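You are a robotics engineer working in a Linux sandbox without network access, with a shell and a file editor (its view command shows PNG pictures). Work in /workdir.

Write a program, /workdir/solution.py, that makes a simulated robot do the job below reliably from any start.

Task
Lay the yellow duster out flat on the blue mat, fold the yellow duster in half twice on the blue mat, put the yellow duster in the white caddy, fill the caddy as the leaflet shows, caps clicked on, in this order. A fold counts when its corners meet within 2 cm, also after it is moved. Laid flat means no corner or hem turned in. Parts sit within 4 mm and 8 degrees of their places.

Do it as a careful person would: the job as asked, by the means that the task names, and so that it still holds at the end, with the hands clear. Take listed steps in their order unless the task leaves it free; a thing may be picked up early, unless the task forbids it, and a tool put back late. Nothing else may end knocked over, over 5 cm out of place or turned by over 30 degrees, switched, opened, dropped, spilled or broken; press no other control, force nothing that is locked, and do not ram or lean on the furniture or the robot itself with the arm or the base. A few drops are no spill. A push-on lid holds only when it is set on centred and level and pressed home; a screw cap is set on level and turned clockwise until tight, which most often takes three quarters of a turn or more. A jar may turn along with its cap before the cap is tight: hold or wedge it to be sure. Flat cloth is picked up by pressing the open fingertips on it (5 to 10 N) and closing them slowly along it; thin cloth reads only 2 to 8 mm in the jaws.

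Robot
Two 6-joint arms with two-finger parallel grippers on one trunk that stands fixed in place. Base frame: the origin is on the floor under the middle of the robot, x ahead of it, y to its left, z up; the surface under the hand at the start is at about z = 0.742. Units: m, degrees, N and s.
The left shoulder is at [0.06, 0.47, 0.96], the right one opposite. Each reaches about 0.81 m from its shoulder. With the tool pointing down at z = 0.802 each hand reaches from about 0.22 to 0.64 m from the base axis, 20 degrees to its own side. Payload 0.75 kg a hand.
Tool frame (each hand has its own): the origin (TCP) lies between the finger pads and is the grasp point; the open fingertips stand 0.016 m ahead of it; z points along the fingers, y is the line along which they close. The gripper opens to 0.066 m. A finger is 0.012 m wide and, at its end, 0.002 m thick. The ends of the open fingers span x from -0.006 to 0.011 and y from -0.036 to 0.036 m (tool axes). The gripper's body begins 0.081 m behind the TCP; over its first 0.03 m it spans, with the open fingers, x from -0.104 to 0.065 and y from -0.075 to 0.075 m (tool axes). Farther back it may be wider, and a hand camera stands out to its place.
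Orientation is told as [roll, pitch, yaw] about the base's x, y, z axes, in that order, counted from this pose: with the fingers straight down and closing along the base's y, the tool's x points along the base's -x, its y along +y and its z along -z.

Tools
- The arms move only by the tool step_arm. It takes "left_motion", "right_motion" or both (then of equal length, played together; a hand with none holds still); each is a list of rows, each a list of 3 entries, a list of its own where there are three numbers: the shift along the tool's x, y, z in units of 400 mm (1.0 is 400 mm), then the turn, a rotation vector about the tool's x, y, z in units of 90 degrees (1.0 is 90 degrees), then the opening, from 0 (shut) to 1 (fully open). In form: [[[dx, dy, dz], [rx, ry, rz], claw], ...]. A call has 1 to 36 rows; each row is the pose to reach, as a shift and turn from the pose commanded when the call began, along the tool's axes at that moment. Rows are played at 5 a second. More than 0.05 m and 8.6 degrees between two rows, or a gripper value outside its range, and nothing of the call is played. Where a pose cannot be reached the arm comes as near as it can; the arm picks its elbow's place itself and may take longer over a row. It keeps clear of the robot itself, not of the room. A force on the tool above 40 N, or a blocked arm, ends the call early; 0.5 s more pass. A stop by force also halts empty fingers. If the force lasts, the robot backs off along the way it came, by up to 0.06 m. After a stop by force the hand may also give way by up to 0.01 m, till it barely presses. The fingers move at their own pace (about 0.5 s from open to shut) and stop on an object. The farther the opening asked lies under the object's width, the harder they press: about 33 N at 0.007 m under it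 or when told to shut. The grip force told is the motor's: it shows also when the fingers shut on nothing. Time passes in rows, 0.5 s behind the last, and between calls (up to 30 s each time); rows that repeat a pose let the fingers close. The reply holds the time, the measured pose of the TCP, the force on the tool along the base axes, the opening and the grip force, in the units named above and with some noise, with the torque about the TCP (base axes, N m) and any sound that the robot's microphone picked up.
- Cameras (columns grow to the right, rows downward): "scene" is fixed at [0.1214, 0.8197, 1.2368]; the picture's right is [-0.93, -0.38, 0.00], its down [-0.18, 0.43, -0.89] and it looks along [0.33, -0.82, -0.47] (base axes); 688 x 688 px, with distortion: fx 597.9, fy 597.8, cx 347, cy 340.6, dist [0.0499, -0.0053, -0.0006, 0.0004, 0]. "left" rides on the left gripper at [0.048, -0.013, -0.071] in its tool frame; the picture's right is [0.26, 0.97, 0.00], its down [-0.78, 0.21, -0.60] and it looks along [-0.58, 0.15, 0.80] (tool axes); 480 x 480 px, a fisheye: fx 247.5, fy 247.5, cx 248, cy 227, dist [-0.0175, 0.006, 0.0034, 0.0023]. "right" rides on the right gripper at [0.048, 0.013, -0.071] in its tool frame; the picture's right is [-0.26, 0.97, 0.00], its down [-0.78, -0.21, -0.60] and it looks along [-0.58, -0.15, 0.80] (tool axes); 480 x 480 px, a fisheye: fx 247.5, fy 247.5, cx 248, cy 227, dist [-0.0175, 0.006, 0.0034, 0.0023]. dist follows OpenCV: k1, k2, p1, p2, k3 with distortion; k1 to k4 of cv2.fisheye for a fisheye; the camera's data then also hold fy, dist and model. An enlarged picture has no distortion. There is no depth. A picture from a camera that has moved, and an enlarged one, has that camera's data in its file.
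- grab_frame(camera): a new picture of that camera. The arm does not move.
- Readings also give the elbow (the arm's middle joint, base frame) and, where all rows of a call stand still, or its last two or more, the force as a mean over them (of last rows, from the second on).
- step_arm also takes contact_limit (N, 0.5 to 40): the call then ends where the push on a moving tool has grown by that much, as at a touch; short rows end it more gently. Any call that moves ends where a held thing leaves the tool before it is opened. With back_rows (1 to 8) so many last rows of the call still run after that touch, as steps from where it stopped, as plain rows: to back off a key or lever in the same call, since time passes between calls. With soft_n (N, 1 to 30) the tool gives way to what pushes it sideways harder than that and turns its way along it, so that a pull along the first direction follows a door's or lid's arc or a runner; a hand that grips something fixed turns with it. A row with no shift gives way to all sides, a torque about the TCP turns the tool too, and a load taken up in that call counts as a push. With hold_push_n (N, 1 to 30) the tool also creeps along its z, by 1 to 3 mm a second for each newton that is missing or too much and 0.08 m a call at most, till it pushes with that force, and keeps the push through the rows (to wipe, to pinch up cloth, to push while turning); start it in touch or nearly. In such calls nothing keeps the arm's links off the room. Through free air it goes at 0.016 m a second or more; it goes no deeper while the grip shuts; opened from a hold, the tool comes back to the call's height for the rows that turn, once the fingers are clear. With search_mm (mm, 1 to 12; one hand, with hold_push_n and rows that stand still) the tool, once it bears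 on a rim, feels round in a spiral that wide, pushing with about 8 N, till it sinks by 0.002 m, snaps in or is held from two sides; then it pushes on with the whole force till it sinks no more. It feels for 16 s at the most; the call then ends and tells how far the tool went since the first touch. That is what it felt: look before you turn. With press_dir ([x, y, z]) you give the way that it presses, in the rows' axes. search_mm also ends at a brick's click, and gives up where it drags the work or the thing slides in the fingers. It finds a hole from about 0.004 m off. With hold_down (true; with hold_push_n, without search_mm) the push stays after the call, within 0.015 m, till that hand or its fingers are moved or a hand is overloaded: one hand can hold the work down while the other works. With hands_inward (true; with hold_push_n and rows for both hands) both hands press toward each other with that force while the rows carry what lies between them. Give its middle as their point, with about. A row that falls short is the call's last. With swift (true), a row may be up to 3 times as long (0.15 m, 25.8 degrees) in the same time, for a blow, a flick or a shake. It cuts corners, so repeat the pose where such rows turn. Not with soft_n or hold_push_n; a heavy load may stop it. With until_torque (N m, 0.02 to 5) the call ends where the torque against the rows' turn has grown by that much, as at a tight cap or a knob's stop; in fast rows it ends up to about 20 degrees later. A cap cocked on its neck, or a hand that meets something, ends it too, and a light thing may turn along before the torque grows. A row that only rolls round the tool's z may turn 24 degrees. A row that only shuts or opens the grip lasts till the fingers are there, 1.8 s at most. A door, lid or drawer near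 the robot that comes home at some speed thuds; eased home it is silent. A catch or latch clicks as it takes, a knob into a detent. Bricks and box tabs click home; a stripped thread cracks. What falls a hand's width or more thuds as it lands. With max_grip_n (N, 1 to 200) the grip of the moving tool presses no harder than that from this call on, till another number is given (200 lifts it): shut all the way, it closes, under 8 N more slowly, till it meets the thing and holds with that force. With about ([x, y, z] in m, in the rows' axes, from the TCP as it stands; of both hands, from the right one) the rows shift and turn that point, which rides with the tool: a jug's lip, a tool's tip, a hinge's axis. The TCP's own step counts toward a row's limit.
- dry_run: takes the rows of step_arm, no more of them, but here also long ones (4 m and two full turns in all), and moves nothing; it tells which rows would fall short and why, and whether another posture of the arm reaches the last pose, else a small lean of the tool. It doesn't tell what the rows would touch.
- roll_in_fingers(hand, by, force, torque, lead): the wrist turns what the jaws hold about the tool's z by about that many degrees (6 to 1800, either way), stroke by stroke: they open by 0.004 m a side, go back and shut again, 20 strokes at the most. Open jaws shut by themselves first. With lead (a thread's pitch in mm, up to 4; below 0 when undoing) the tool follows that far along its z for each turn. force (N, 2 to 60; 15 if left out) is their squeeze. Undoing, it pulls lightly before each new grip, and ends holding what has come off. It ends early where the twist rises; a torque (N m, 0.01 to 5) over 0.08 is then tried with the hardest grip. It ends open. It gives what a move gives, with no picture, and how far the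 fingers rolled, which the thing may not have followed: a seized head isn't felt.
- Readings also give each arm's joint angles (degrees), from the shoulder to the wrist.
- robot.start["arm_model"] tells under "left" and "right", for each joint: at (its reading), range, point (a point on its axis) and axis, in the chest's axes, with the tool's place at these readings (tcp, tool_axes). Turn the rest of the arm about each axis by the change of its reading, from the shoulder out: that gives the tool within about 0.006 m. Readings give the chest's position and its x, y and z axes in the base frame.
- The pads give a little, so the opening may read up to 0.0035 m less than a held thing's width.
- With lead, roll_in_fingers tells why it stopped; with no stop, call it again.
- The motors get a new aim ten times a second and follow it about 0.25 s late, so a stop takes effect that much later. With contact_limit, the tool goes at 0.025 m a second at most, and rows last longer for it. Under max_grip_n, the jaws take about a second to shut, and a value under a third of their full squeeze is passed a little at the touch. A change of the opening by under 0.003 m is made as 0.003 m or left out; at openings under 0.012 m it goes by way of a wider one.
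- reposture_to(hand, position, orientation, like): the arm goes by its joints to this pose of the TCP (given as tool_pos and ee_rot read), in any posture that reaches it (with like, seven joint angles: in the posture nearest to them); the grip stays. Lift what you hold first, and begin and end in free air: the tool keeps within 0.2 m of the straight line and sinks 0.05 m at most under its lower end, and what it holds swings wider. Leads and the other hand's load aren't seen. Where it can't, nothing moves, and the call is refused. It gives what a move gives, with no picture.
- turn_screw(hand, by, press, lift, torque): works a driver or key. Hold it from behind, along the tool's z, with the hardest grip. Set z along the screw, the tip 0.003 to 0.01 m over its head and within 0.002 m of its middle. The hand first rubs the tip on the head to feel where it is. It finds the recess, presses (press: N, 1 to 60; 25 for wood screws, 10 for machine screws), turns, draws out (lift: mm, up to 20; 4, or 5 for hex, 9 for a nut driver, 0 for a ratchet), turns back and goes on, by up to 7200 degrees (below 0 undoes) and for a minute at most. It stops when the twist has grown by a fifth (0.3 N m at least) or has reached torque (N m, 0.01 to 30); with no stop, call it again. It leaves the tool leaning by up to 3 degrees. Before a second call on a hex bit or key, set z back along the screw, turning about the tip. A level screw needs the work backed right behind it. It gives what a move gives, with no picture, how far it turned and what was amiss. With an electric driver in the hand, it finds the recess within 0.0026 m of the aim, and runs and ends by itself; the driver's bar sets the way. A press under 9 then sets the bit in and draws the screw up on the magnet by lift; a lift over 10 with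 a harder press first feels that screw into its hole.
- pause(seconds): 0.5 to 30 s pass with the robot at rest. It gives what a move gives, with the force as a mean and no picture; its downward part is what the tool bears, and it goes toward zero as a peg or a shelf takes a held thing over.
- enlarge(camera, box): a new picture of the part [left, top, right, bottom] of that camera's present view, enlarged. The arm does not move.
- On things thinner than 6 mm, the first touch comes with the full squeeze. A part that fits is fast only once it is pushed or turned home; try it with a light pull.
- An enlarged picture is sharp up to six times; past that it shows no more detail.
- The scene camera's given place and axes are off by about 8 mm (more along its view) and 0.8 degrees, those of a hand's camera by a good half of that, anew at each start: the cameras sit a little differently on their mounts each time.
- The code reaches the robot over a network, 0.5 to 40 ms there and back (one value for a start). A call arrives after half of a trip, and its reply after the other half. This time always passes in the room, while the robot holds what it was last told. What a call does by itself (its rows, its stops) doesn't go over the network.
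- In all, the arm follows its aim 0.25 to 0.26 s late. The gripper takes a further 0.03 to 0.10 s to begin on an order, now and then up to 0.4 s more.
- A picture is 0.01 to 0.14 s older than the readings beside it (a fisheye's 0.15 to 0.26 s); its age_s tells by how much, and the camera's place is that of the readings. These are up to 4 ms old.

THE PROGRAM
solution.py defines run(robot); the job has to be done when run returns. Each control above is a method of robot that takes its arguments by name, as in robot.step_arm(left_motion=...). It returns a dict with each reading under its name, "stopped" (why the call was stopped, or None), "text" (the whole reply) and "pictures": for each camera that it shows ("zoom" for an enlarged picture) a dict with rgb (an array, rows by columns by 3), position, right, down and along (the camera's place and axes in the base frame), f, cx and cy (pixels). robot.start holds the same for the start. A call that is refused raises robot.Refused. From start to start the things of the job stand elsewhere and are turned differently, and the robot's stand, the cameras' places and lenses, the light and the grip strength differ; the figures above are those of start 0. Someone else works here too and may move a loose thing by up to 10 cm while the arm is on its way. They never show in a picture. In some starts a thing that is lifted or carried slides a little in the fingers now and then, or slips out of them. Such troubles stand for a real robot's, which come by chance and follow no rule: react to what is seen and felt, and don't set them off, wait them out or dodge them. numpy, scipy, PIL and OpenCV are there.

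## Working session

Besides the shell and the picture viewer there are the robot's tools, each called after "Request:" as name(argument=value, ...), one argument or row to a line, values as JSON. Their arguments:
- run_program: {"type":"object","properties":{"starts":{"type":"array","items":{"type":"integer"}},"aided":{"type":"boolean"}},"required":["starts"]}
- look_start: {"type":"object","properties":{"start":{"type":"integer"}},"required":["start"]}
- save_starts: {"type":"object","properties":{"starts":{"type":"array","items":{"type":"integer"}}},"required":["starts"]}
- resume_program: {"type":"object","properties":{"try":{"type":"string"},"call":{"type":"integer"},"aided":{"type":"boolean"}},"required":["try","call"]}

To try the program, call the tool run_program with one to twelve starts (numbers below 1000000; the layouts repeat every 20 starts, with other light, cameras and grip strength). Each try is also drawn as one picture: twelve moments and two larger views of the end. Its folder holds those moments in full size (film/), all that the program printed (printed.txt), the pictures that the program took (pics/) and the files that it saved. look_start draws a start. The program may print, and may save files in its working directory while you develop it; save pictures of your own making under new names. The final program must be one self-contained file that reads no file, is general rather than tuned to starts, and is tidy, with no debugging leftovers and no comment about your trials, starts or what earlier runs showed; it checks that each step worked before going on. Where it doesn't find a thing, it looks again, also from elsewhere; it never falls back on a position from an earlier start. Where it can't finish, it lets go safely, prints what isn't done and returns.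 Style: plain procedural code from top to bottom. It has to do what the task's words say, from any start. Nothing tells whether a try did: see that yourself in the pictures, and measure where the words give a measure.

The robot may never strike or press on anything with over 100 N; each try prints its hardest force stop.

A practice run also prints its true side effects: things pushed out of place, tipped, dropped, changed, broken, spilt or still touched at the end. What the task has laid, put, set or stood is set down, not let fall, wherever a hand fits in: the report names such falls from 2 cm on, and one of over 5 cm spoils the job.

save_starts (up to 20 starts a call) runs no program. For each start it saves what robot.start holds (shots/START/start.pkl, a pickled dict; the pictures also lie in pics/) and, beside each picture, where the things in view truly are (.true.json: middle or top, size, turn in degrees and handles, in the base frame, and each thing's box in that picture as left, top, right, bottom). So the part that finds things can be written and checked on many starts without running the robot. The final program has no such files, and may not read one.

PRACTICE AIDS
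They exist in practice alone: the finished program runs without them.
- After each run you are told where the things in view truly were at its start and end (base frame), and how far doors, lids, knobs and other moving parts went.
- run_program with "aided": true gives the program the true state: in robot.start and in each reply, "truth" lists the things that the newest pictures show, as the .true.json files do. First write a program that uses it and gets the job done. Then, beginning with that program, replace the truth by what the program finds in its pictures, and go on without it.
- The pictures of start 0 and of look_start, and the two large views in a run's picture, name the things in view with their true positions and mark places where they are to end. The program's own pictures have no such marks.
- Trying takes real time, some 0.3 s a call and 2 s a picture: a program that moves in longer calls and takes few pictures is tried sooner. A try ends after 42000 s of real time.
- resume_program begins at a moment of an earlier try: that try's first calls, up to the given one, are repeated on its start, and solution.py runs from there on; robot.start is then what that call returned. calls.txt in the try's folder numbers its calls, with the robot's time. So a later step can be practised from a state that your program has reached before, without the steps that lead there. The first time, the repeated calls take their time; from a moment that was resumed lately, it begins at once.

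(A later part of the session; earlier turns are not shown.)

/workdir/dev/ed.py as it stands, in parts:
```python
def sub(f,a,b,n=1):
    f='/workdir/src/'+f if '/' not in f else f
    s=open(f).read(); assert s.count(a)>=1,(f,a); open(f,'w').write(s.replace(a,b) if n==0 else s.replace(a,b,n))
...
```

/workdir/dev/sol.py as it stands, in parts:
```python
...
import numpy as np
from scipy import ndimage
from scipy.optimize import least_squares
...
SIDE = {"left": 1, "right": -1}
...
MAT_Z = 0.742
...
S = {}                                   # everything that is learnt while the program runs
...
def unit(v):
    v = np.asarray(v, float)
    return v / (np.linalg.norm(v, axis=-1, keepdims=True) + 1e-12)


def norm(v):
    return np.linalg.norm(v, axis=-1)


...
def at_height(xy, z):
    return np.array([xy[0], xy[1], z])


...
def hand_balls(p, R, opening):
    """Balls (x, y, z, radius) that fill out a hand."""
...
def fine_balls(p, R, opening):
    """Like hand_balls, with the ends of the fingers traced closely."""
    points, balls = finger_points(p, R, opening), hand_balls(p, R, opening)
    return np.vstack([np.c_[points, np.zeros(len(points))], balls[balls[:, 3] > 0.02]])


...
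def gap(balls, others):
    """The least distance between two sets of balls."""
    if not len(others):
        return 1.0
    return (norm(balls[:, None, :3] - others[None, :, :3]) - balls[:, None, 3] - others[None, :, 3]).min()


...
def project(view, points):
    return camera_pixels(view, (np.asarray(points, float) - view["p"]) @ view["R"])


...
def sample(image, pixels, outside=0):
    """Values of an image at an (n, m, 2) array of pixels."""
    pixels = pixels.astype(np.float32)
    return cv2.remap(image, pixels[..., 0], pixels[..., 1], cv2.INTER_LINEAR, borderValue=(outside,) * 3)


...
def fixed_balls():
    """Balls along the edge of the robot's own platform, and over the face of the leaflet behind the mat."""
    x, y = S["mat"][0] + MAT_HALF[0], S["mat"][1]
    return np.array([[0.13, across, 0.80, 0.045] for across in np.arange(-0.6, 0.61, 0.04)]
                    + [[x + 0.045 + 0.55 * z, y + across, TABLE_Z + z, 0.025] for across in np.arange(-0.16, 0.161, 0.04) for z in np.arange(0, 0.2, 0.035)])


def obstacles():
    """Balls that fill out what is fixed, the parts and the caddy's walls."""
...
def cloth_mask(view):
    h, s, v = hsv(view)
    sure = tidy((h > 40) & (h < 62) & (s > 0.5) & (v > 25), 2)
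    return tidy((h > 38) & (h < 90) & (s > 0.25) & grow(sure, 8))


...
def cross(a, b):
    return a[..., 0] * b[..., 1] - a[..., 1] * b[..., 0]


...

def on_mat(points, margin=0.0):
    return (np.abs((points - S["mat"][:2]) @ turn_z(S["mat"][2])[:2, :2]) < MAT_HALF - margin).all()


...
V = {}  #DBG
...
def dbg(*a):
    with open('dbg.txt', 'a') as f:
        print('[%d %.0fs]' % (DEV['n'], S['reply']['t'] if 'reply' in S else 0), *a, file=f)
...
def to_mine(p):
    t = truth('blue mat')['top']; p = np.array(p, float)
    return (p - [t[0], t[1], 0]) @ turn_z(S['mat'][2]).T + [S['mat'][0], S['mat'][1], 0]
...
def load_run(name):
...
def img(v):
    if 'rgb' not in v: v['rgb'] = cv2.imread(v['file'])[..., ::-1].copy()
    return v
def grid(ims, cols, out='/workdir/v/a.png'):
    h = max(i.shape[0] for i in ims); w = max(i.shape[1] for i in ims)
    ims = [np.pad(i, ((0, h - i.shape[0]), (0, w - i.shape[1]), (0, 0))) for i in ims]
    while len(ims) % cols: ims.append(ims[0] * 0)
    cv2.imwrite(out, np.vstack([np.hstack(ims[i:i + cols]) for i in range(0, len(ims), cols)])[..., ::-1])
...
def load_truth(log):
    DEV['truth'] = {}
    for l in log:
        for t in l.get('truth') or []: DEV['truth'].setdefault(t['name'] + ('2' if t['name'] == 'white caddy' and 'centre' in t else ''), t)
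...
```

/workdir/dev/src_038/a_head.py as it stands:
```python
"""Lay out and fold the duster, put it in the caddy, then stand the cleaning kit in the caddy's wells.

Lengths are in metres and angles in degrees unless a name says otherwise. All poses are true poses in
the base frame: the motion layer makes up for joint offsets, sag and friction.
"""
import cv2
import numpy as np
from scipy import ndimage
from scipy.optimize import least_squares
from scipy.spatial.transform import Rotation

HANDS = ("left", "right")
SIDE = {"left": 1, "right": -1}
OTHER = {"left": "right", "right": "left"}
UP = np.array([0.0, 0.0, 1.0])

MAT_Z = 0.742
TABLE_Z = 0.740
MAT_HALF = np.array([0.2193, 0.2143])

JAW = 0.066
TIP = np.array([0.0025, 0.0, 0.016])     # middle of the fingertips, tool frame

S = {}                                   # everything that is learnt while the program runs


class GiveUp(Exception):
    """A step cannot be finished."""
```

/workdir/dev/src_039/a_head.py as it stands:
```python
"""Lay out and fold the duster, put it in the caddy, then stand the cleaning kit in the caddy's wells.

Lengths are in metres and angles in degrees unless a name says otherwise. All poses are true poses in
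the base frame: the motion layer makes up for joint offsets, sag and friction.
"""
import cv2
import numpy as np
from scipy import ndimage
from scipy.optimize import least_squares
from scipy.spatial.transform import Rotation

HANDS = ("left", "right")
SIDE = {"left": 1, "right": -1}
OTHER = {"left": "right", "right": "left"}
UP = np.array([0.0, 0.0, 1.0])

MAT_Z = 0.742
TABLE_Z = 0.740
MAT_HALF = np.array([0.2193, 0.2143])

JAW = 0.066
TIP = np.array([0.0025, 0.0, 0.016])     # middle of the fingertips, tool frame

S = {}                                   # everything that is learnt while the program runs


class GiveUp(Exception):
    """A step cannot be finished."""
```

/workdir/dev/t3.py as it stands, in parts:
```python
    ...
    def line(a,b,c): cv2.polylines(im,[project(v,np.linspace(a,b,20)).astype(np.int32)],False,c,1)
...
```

```bash
cd /workdir; cat > dev/t1.py <<'E'
import sys; sys.path.insert(0,'/workdir/dev')
from sol import *
log,views=load_run('040_start4446')
for e in log:
    if 125<=e['n']<=131 and 'right_tool_pos' in e:
        p,R,o=e['aim']['right']
        print(e['n'],e['call'],e['right_tool_pos'],e['right_ee_rot'],e['right_force'],e['right_joint angles'],p.round(4), round(gap(fine_balls(p,R,o),obstacles()),4), round(gap(hand_balls(p,R,o),fixed_balls()),4))
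print(S['caddy'],S['mat'])
E
python3 dev/t1.py
```

```text
126 step_arm [0.3614, -0.2119, 0.8182] [-0.2, -16.6, 45.2] [-4.8, -2.7, 1.8] [39.9, 15.8, 0.0, 122.2, 3.1, 25.5, -7.8] [ 0.3652 -0.2063  0.8087] 0.0525 0.1281
127 step_arm [0.3657, -0.212, 0.7798] [0.0, -16.9, 45.3] [0.1, 0.8, 1.1] [39.3, 22.2, 0.0, 122.4, 5.5, 18.7, -11.1] [ 0.3652 -0.2063  0.7697] 0.0279 0.1123
128 step_arm [0.3628, -0.2143, 0.7696] [0.2, -15.8, 45.5] [1.3, 1.4, 2.2] [39.3, 23.7, 0.0, 122.5, 6.1, 18.3, -11.9] [ 0.3652 -0.2063  0.7697] 0.0279 0.1123
129 step_arm [0.3608, -0.2135, 0.7608] [0.1, -15.8, 45.7] [0.8, -1.5, 2.1] [39.5, 25.0, 0.0, 122.6, 6.1, 16.8, -11.9] [ 0.3643 -0.207   0.7605] 0.022 0.1088
130 step_arm [0.3368, -0.2117, 0.7696] [-0.1, -17.1, 45.2] [4.7, 2.6, -3.6] [42.7, 21.5, 0.0, 127.5, 2.4, 14.1, -4.8] [ 0.3353 -0.2083  0.7605] 0.028 0.0813
131 step_arm [0.3336, -0.2144, 0.7689] [-0.1, -17.1, 45.2] [5.1, 1.5, -4.2] [42.7, 21.1, 0.0, 128.4, 2.5, 13.5, -4.9] [ 0.3309 -0.2118  0.7605] 0.0279 0.0772
[ 0.4741 -0.3723  0.4741] [ 0.5183 -0.037   0.4741]
```

```bash
cd /workdir; cp -r src dev/src_040; PYTHONPATH=dev python3 - <<'E'
from ed import *
sub('src/g_clothsee.py','''def on_mat(points''','''def cloth_light(view):
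    """The logarithm of the duster's brightness; far less beside it."""
    if "light" not in view:
        light = np.log(view["rgb"][..., :2].astype(np.float32).mean(2) + 5)
        view["light"] = np.where(cloth_mask(view), light, light - 0.6).astype(np.float32)
    return view["light"]


def top_edge(view, at, outward):
    """The first edge that is met on the way out through a point, as a point and a direction, or None.

    The edge of a layer that lies on another shows as a thin dark line."""
    along = np.array([-outward[1], outward[0], 0])
    out, across, slopes = np.arange(-0.045, 0.045, 0.0005), np.arange(-0.011, 0.0111, 0.001), np.arange(-0.3, 0.31, 0.05)
    outward, drops = at_height(outward, 0), []
    for slope in slopes:
        points = at + (out[:, None] + slope * across)[..., None] * outward + across[:, None] * along
        light = ndimage.uniform_filter1d(sample(cloth_light(view), project(view, points)), 5, axis=1)
        light = ndimage.gaussian_filter1d(light, 1.0, axis=0)
        lines = ndimage.grey_closing(light, size=(13, 1)) - light
        steps = np.roll(light, 3, 0) - np.roll(light, -1, 0) - 0.15
        drops.append(np.median(np.maximum(lines, steps), axis=1))
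    drop = np.max(drops, axis=0)[:-1]
    drop[:6] = 0
    if drop.max() < V.get('line', 0.03):
        return None
    first = np.argmax(drop > V.get('line', 0.03))
    slope = slopes[np.array(drops)[:, first + 1:first + 5].sum(1).argmax()]
    return (at + (out[first] + 0.001) * outward)[:2], unit(along + slope * outward)[:2]


def top_corner(view, near, sides):
    """The corner of the uppermost layer, looked for about a point; sides are the two outward directions there."""
    corner = near[:2] - 0.02 * (sides[0] + sides[1])
    edges = [(corner, sides[1]), (corner, sides[0])]
    for i in (0, 1, 0, 1):
        edges[i] = top_edge(view, at_height(corner - 0.014 * sides[1 - i], near[2]), sides[i])
        if edges[i] is None:
            return None
        (p, a), (q, b) = edges
        corner = p + a * cross(q - p, b) / cross(a, b)
    return corner


def outer_corners(view, near, sides):
    """The corners of the duster's outline about a point that point out between two directions."""
    steps = np.arange(-0.06, 0.05, 0.0005)
    plan = near[:2] + steps[:, None, None] * sides[0] + steps[:, None] * sides[1]
    seen = sample(cloth_mask(view).astype(np.float32), project(view, np.dstack([plan, np.full(plan.shape[:2], near[2])]))) > 0.5
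    contours = cv2.findContours(seen.astype(np.uint8), cv2.RETR_EXTERNAL, cv2.CHAIN_APPROX_NONE)[0]
    if not contours:
        return []
    cells = max(contours, key=len)[:, 0]
    reach = ndimage.gaussian_filter1d(cells.sum(1).astype(float), 1, mode="wrap")
    peaks = signal.find_peaks(np.roll(reach, -reach.argmin()), prominence=4)[0] + reach.argmin()
    return [plan[row, column] for column, row in cells[peaks % len(cells)] if min(row, column) > 10]


def on_mat(points''')
sub('src/a_head.py','from scipy import ndimage','from scipy import ndimage, signal')
E
python3 build.py dev/e14.py
cat > dev/ply1.py <<'E'
import sys,glob,os
sys.path.insert(0,'/workdir/dev')
from sol import *
ims=[]
for d in sorted(glob.glob('/workdir/runs/040_*')):
    log,views=load_run(os.path.basename(d)); load_truth(log)
    for v in views:
        if v.get('tag') in ('end','loose'):
            img(v); C=to_mine([t for t in v['truth'] if t['name']=='yellow duster'][0]['own_corners'])
            tip=v['tool'][0]; two=C[np.argsort(norm(C[:,:2]-tip[:2]))[:2]]; s=SIDE[v['camera']]
            sides=np.array([[-1.,0],[0,s]]); c=at_height(two[(two[:,:2]@sides.sum(0)).argmax()],MAT_Z+0.004)
            t0=time.time(); T=top_corner(v,c,sides); O=outer_corners(v,c,sides); 
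            print(d[-4:],v['n'],T is not None and ((T-two[two[:,2].argmax(),:2])*1000).round(1),[((o-two[two[:,2].argmin(),:2])*1000).round().tolist() for o in O],round(time.time()-t0,2))
            n=230; g=np.linspace(0.07,-0.03,n)
            P=np.stack([*np.meshgrid(c[0]+g,c[1]-s*g,indexing='ij'),np.full((n,n),MAT_Z+0.004)],-1)
            im=np.ascontiguousarray(sample(v['rgb'],project(v,P)))
            px=lambda p:(int((0.07-(c[1]-p[1])*s)/0.1*n),int((c[0]+0.07-p[0])/0.1*n))
            if T is not None: cv2.drawMarker(im,px(T),(255,0,0),0,9)
            for o in O: cv2.circle(im,px(o),4,(255,255,255),1)
            ims.append(im)
grid(ims,7)
E
python3 dev/ply1.py
```

```text
4341 143 [ 2.1 -2.3] [[-4.0, -17.0], [1.0, -1.0]] 0.05
4341 144 [-2.6 -0.8] [[50.0, 49.0], [46.0, 51.0], [-1.0, -0.0], [29.0, -13.0]] 0.04
4341 153 [ 2.9 -0.2] [[0.0, -0.0]] 0.04
4341 154 [-5.   0.9] [[51.0, 54.0], [-1.0, -1.0]] 0.06
4341 191 [ 1.5 -1.1] [[-21.0, -25.0], [-1.0, 0.0]] 0.04
4383 130 [ 4.7 -1.3] [[47.0, -53.0], [1.0, -2.0]] 0.04
4383 131 [34.1 -9.2] [[51.0, 50.0], [1.0, 2.0], [31.0, -9.0]] 0.04
4383 139 [ 2.3 -1.7] [[2.0, -2.0]] 0.04
4383 140 [-2.6  2.6] [[0.0, 3.0]] 0.04
4383 173 [ 7.4 12.2] [[47.0, -40.0], [1.0, 13.0]] 0.04
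4446 124 [ 1.5 -3.6] [[49.0, -53.0], [-1.0, -2.0]] 0.04
4446 125 [1.5 2. ] [[0.0, 2.0]] 0.04
4446 134 [ 1.3 -0.1] [[-1.0, -2.0]] 0.04
4446 135 [0.9 1.3] [[0.0, 2.0]] 0.04
4446 144 [0.7 1. ] [[-0.0, -2.0]] 0.04
4446 145 [1.5 2.9] [[1.0, 2.0]] 0.04
4446 154 [ 0.3 -0. ] [[-0.0, -3.0]] 0.04
4446 155 [0.4 2.4] [[0.0, 2.0]] 0.06
4446 188 [-19.8  26.9] [[-4.0, -0.0]] 0.05
4557 202 [ 1.  -1.1] [[51.0, -54.0], [-8.0, -14.0], [-0.0, 1.0]] 0.04
4557 203 [ 25.7 -13.1] [[45.0, 51.0], [1.0, 0.0], [28.0, -12.0]] 0.03
4557 212 [1.8 2.1] [[-1.0, -0.0]] 0.04
4557 213 [-2.9  0.3] [[1.0, 1.0]] 0.04
4557 221 [1.6 0.8] [[-1.0, 0.0]] 0.04
4557 222 [-2.2  0.2] [[2.0, -1.0]] 0.04
4557 231 [2.5 0.2] [[-1.0, -0.0]] 0.04
4557 232 [-0.5  0.4] [[0.0, 0.0]] 0.04
4557 273 [ 51.8 -10.9] [[-11.0, 10.0]] 0.04
```

View /workdir/v/a.png

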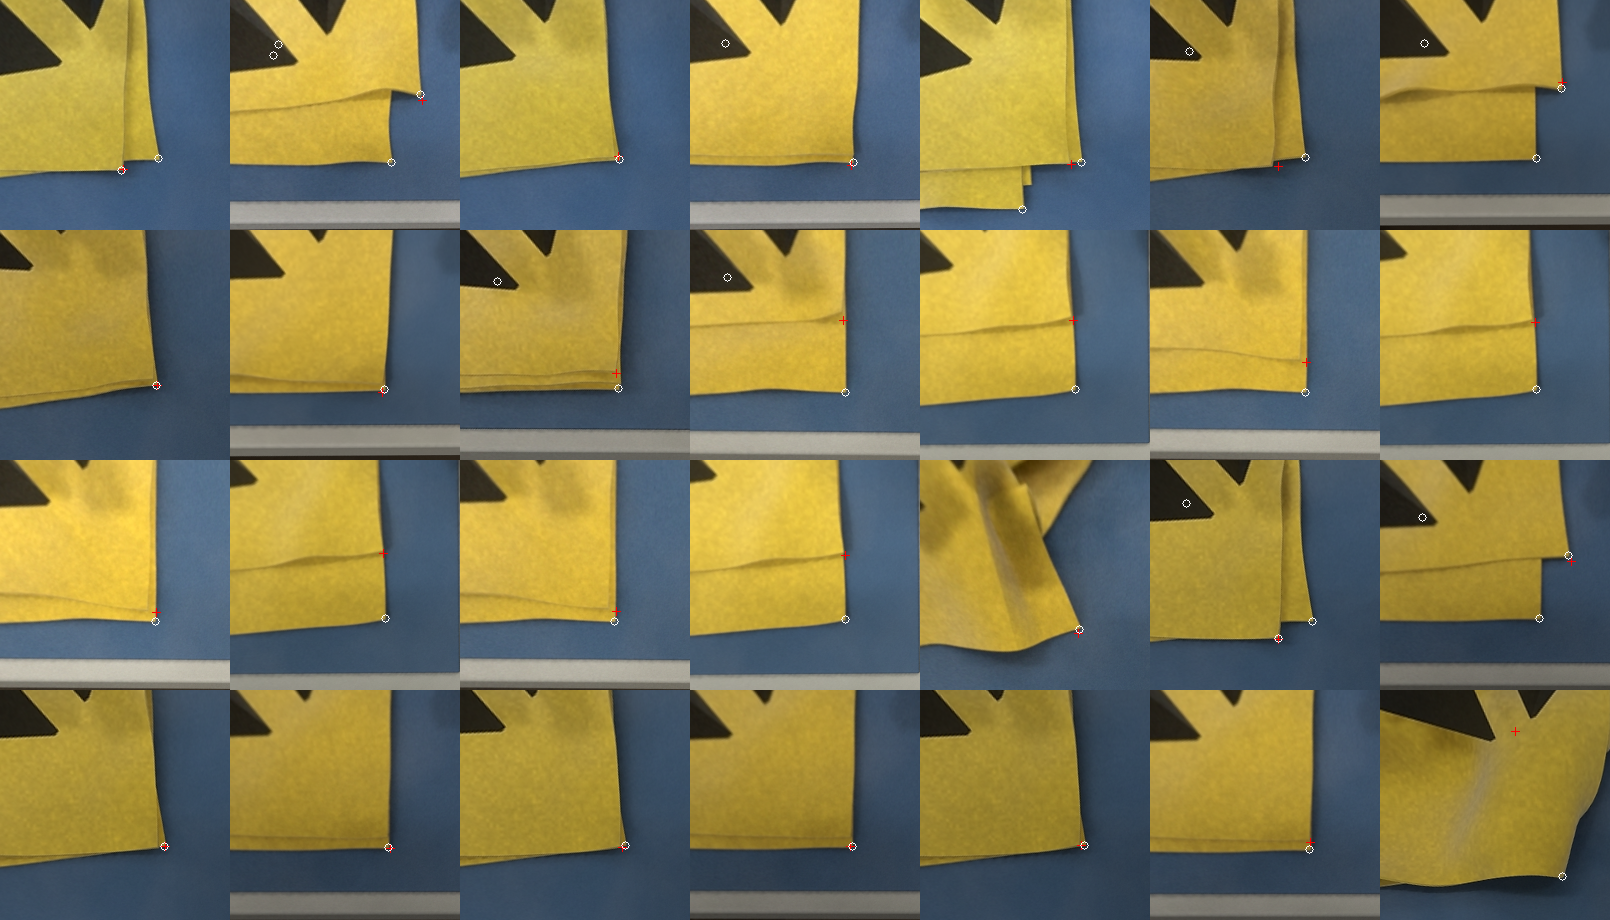

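```bash
cd /workdir; cat > dev/nips.py <<'E'
import sys,glob,re,ast,numpy as np
rows=[]
for pat in sys.argv[1:]:
  for f in sorted(glob.glob('/workdir/runs/'+pat+'/dbg.txt')):
    L=open(f).read().split('\n')
    for i,l in enumerate(L):
        if ' nip ' in l:
            stop='STOP' in L[i-1]
            for m in re.findall(r"\('[lr]'.*?\]\)",l):
                t=ast.literal_eval(m); rows.append((f.split('start')[-1][:4],l.split()[0],*t,stop))
print(len(rows))
bad=[r for r in rows if r[5]<0.0008]
print(len(bad))
for r in bad: print(r)
good=[r for r in rows if r[5]>=0.0008]
for lo,hi in ((0,10),(10,15),(15,20),(20,28),(28,35),(35,50)):
    print(lo,hi,sum(lo<=r[3]<hi for r in good),sum(lo<=r[3]<hi for r in bad))
print(np.percentile([r[7][2] for r in good if not r[8]],[2,10,50,90,98]))
E
python3 dev/nips.py '035_*' '040_*'
```

```text
467
66
('4108', '[110', 'l', 18, -91, 0.0, 9.0, [-2.0, 3.0, -8.0], False)
('4122', '[69', 'r', 45, 62, 0.0, 3.1, [-8.0, -3.0, -13.0], False)
('4122', '[90', 'r', 18, 58, 0.0, 3.6, [-5.0, -2.0, -8.0], False)
('4122', '[154', 'l', 18, 89, 0.0, 4.4, [-1.0, -0.0, -6.0], False)
('4144', '[71', 'r', 32, 87, 0.0, 23.7, [3.0, -8.0, -10.0], False)
('4144', '[76', 'r', 32, 87, 0.0, 26.5, [-1.0, -8.0, -17.0], False)
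('4144', '[168', 'l', 12, -89, 0.0, 24.0, [-3.0, -2.0, -5.0], False)
('4144', '[168', 'r', 18, -89, 0.0, 13.5, [-1.0, -1.0, -7.0], False)
('4144', '[174', 'l', 12, -89, 0.0, 5.0, [-5.0, 2.0, -9.0], True)
('4144', '[187', 'l', 12, -87, 0.0, 3.2, [-1.0, 1.0, -6.0], False)
('4144', '[187', 'r', 18, -87, 0.0, 11.7, [1.0, -2.0, -7.0], False)
('4161', '[70', 'r', 25, 53, 0.0, 8.4, [-8.0, 1.0, -11.0], False)
('4161', '[76', 'r', 25, 53, 0.0, 19.8, [-8.0, -3.0, -17.0], True)
('4161', '[87', 'r', 30, 40, 0.0, 15.0, [-4.0, -3.0, -12.0], False)
('4161', '[146', 'r', 0, 85, 0.0, 3.3, [-8.0, 1.0, -7.0], False)
('4161', '[198', 'r', 40, 58, 0.0, 16.6, [0.0, -10.0, -12.0], False)
('4161', '[204', 'r', 40, 58, 0.0, 19.5, [6.0, -16.0, -19.0], True)
('4183', '[98', 'l', 12, -89, 0.0, 12.2, [-3.0, -0.0, -9.0], False)
('4183', '[129', 'r', 18, 91, 0.0, 15.1, [-3.0, -1.0, -9.0], False)
('4206', '[85', 'r', 18, -35, 0.0, 18.9, [-1.0, -3.0, -8.0], False)
('4206', '[107', 'r', 28, 84, 0.0, 14.9, [1.0, -8.0, -12.0], False)
('4206', '[144', 'l', 45, -38, 0.0, 5.9, [-3.0, 7.0, -13.0], False)
('4206', '[150', 'l', 45, -38, 0.0, 3.4, [1.0, 13.0, -20.0], False)
('4206', '[162', 'l', 40, -36, 0.0, 18.5, [-0.0, 10.0, -13.0], False)
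('4206', '[184', 'l', 18, -52, 0.0, 15.3, [-4.0, 4.0, -8.0], False)
('4206', '[243', 'r', 27, 91, 0.0, 15.6, [-1.0, -3.0, -6.0], False)
('4238', '[113', 'r', 30, 75, 0.0, 2.2, [-10.0, -2.0, -10.0], False)
('4273', '[108', 'l', 18, -91, 0.0003, 2.7, [-3.0, 2.0, -7.0], False)
('4273', '[108', 'r', 18, -91, 0.0, 25.8, [0.0, -2.0, -8.0], False)
('4273', '[114', 'r', 18, -91, 0.0, 16.6, [-2.0, -2.0, -12.0], True)
('4273', '[127', 'l', 18, -93, 0.0, 1.2, [-8.0, -1.0, -7.0], False)
('4273', '[127', 'r', 18, -93, 0.0, 25.8, [-1.0, -1.0, -8.0], False)
('4273', '[133', 'l', 18, -93, 0.0, 19.9, [-9.0, 2.0, -10.0], True)
('4317', '[87', 'l', 18, -93, 0.0, 1.4, [-3.0, 1.0, -7.0], False)
('4317', '[87', 'r', 18, -93, 0.0, 13.1, [-3.0, 1.0, -5.0], False)
('4320', '[91', 'r', 18, 4, 0.0, 9.2, [-3.0, -3.0, -7.0], False)
('4320', '[113', 'r', 18, 47, 0.0, 19.1, [-3.0, -3.0, -4.0], False)
('4320', '[134', 'r', 23, 87, 0.0, 26.2, [-4.0, -3.0, -8.0], False)
('4320', '[216', 'r', 18, 28, 0.0, 18.1, [-1.0, -2.0, -4.0], False)
('4341', '[60', 'l', 18, -23, 0.0, 2.3, [1.0, 9.0, -7.0], False)
('4341', '[66', 'l', 18, -23, 0.0002, 2.3, [-2.0, 12.0, -11.0], False)
('4362', '[59', 'r', 43, 62, 0.0, 26.1, [-10.0, -4.0, -15.0], False)
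('4362', '[65', 'r', 43, 62, 0.0, 17.0, [-11.0, -5.0, -23.0], False)
('4383', '[176', 'r', 18, 90, 0.0, 0.7, [0.0, 0.0, 0.0], True)
('4404', '[76', 'r', 18, -71, 0.0, 15.8, [-5.0, -1.0, -7.0], False)
('4404', '[196', 'r', 18, 45, 0.0, 16.1, [-4.0, -3.0, -7.0], False)
('4446', '[104', 'l', 18, -89, 0.0, 23.7, [-3.0, 2.0, -7.0], False)
('4446', '[172', 'l', 36, 3, 0.0, 8.2, [2.0, 6.0, -9.0], False)
('4468', '[124', 'r', 18, 49, 0.0, 25.4, [-2.0, -4.0, -5.0], False)
('4489', '[109', 'r', 25, 81, 0.0, 15.0, [-9.0, -1.0, -9.0], False)
('4489', '[115', 'r', 25, 81, 0.0, 24.3, [-8.0, -5.0, -15.0], False)
('4489', '[124', 'r', 23, 80, 0.0, 24.4, [-7.0, -2.0, -9.0], False)
('4489', '[129', 'r', 23, 80, 0.0, 2.1, [-12.0, -4.0, -15.0], False)
('4489', '[138', 'r', 20, 80, 0.0, 19.3, [-11.0, 1.0, -8.0], False)
('4489', '[144', 'r', 20, 80, 0.0007, 1.0, [-14.0, -3.0, -14.0], False)
('4489', '[153', 'r', 25, 81, 0.0, 6.5, [-9.0, -2.0, -9.0], False)
('4489', '[158', 'r', 25, 81, 0.0, 22.7, [-10.0, -4.0, -15.0], False)
('4489', '[197', 'l', 18, -40, 0.0, 18.9, [7.0, 13.0, -8.0], False)
('4489', '[203', 'l', 18, -40, 0.0, 3.2, [2.0, 12.0, -13.0], False)
('4534', '[92', 'r', 18, 5, 0.0, 25.5, [-3.0, -2.0, -7.0], False)
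('4534', '[112', 'r', 18, 7, 0.0, 25.7, [-3.0, -4.0, -7.0], False)
('4534', '[118', 'r', 18, 7, 0.0, 25.2, [-5.0, -8.0, -10.0], True)
('4534', '[129', 'r', 18, -2, 0.0, 25.7, [-6.0, 2.0, -7.0], False)
('4534', '[135', 'r', 18, -2, 0.0, 11.7, [-5.0, -2.0, -10.0], True)
('4534', '[199', 'l', 18, -55, 0.0, 13.5, [3.0, 9.0, -7.0], False)
('4557', '[255', 'r', 18, -3, 0.0, 0.0, [0.0, 0.0, 0.0], True)
0 10 2 1
10 15 14 4
15 20 293 35
20 28 29 12
28 35 32 5
35 50 31 9
[-13. -11.  -6.  -4.  -3.]
```

```bash
cd /workdir; cat >> dev/turned.py <<'E'
for r in rows:
    if r[0]>7.5 or r[1]>8.5: print(np.round(r[:4]),r[4:])
E
python3 dev/turned.py | tail -28
```

```text
3 6 22 [1.4 3.9 5.3 6.2 9.4]
6 9 6 [ 1.8  3.4  5.8  9.  12.6]
9 14 9 [-2.1  6.   8.8  9.1 10. ]
14 60 9 [-4.   2.2  4.9 12.7 17.5]
[3. 9. 1. 5.] ('4341', '0127')
[3. 9. 1. 5.] ('4341', '0119')
[ 7. 10.  1.  4.] ('4108', '0106')
[ 8.  2. 14. 11.] ('4161', '0171')
[ 8.  3. 19. 11.] ('4446', '0100')
[ 8. 13.  1.  3.] ('4108', '0099')
[10.  7. 17. 10.] ('4383', '0101')
[10. 10.  8.  5.] ('4144', '0165')
[10.  9. 16. 11.] ('4383', '0085')
[11.  9.  9.  8.] ('4144', '0183')
[11. -2. 45. 19.] ('4383', '0077')
[11.  6. 19.  6.] ('4446', '0087')
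[12.  9. 16. 12.] ('4383', '0077')
[12. -0. 34. 18.] ('4341', '0103')
[12.  9.  9.  8.] ('4144', '0141')
[14.  2.  1. 19.] ('4183', '0094')
[14. -4. 44. 19.] ('4383', '0085')
[15.  5. 29. 18.] ('4557', '0178')
[15.  9. 13. 11.] ('4144', '0133')
[16.  5. 28. 17.] ('4557', '0186')
[23. 17.  1. 15.] ('4320', '0212')
[25. 13. 18. 17.] ('4320', '0212')
[28. 17. 36. 25.] ('4144', '0133')
[45.  0.  6. 44.] ('4468', '0158')
```

```bash
cd /workdir && ls src dev runs | head -120 && wc src/*.py && cat build.py
```

```text
dev:
__pycache__
an1.py
an10.py
an11.py
an12.py
an13.py
an14.py
an15.py
an16.py
an17.py
an2.py
an20.py
an21.py
an3.py
an4.py
an5.py
an6.py
an7.py
an8.py
an9.py
c1.py
c2.py
cal1.pkl
cam0.py
d.sh
devtools.py
e10.py
e11.py
e12.py
e13.py
e14.py
e2.py
e3.py
e4.py
e5.py
e6.py
e7.py
e8.py
e9.py
ed.py
kin0.py
lib0.py
m1.py
m10.py
m11.py
m14.py
m15.py
m2.py
m3.py
m4.py
m5.py
m6.py
m7.py
m8.py
m9.py
mock.py
nips.py
old_classical.txt
old_pushback.txt
old_shovel.txt
old_tent.txt
old_twist.txt
p1.py
p2.py
p3.py
p4.py
p5.py
p6.py
p7.py
p8.py
ply0.py
ply1.py
pm.py
queue.txt
servo.npy
sheet_end.py
show_tag.py
sol.py
src_026
src_028
src_032
src_034
src_035
src_035b
src_036a
src_038
src_039
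src_040
t1.py
t2.py
t3.py
t4.py
t5.py
t6.py
t7.py
t8.py
t9.py
turned.py

runs:
002_start0
003_start0
003_start1
003_start4
003_start8
004_start0
004_start14
004_start3
005_start0
005_start2
005_start4
005_start9
006_start0
006_start1
006_start12
006_start4
006_start8
006_start9
007_start4
    30    138    893 src/a_head.py
   162    942   6601 src/b_kin.py
   201   1056   8763 src/c_motion.py
   143    746   5816 src/d_camera.py
   149    877   7065 src/e_calib.py
   101    696   4980 src/f_clear.py
   209   1229   9874 src/g_clothsee.py
   253   1629  12249 src/h_clothdo.py
   161   1144   8569 src/i_unfold.py
   172   1205   9106 src/j_fold.py
   278   1964  15254 src/k_partsee.py
   481   3193  24546 src/l_partdo.py
  2340  14819 113716 total
import sys, glob
# build.py [experiment.py]: concatenates src/*.py (+ devtools + experiment) into solution.py
code=''.join(open(f).read() for f in sorted(glob.glob('/workdir/src/*.py')))
lib=code+open('/workdir/dev/devtools.py').read()
open('/workdir/dev/sol.py','w').write(lib)
if len(sys.argv)>1: code=lib+'\n'+open(sys.argv[1]).read()+'\ndef run(robot):\n    dev_run(robot, body)\n'
else:
    import re
    code=re.sub(r'(?m)^.*#DBG\n','',code).rstrip()+'\n'
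compile(code,'solution.py','exec')
open('/workdir/solution.py','w').write(code)
```

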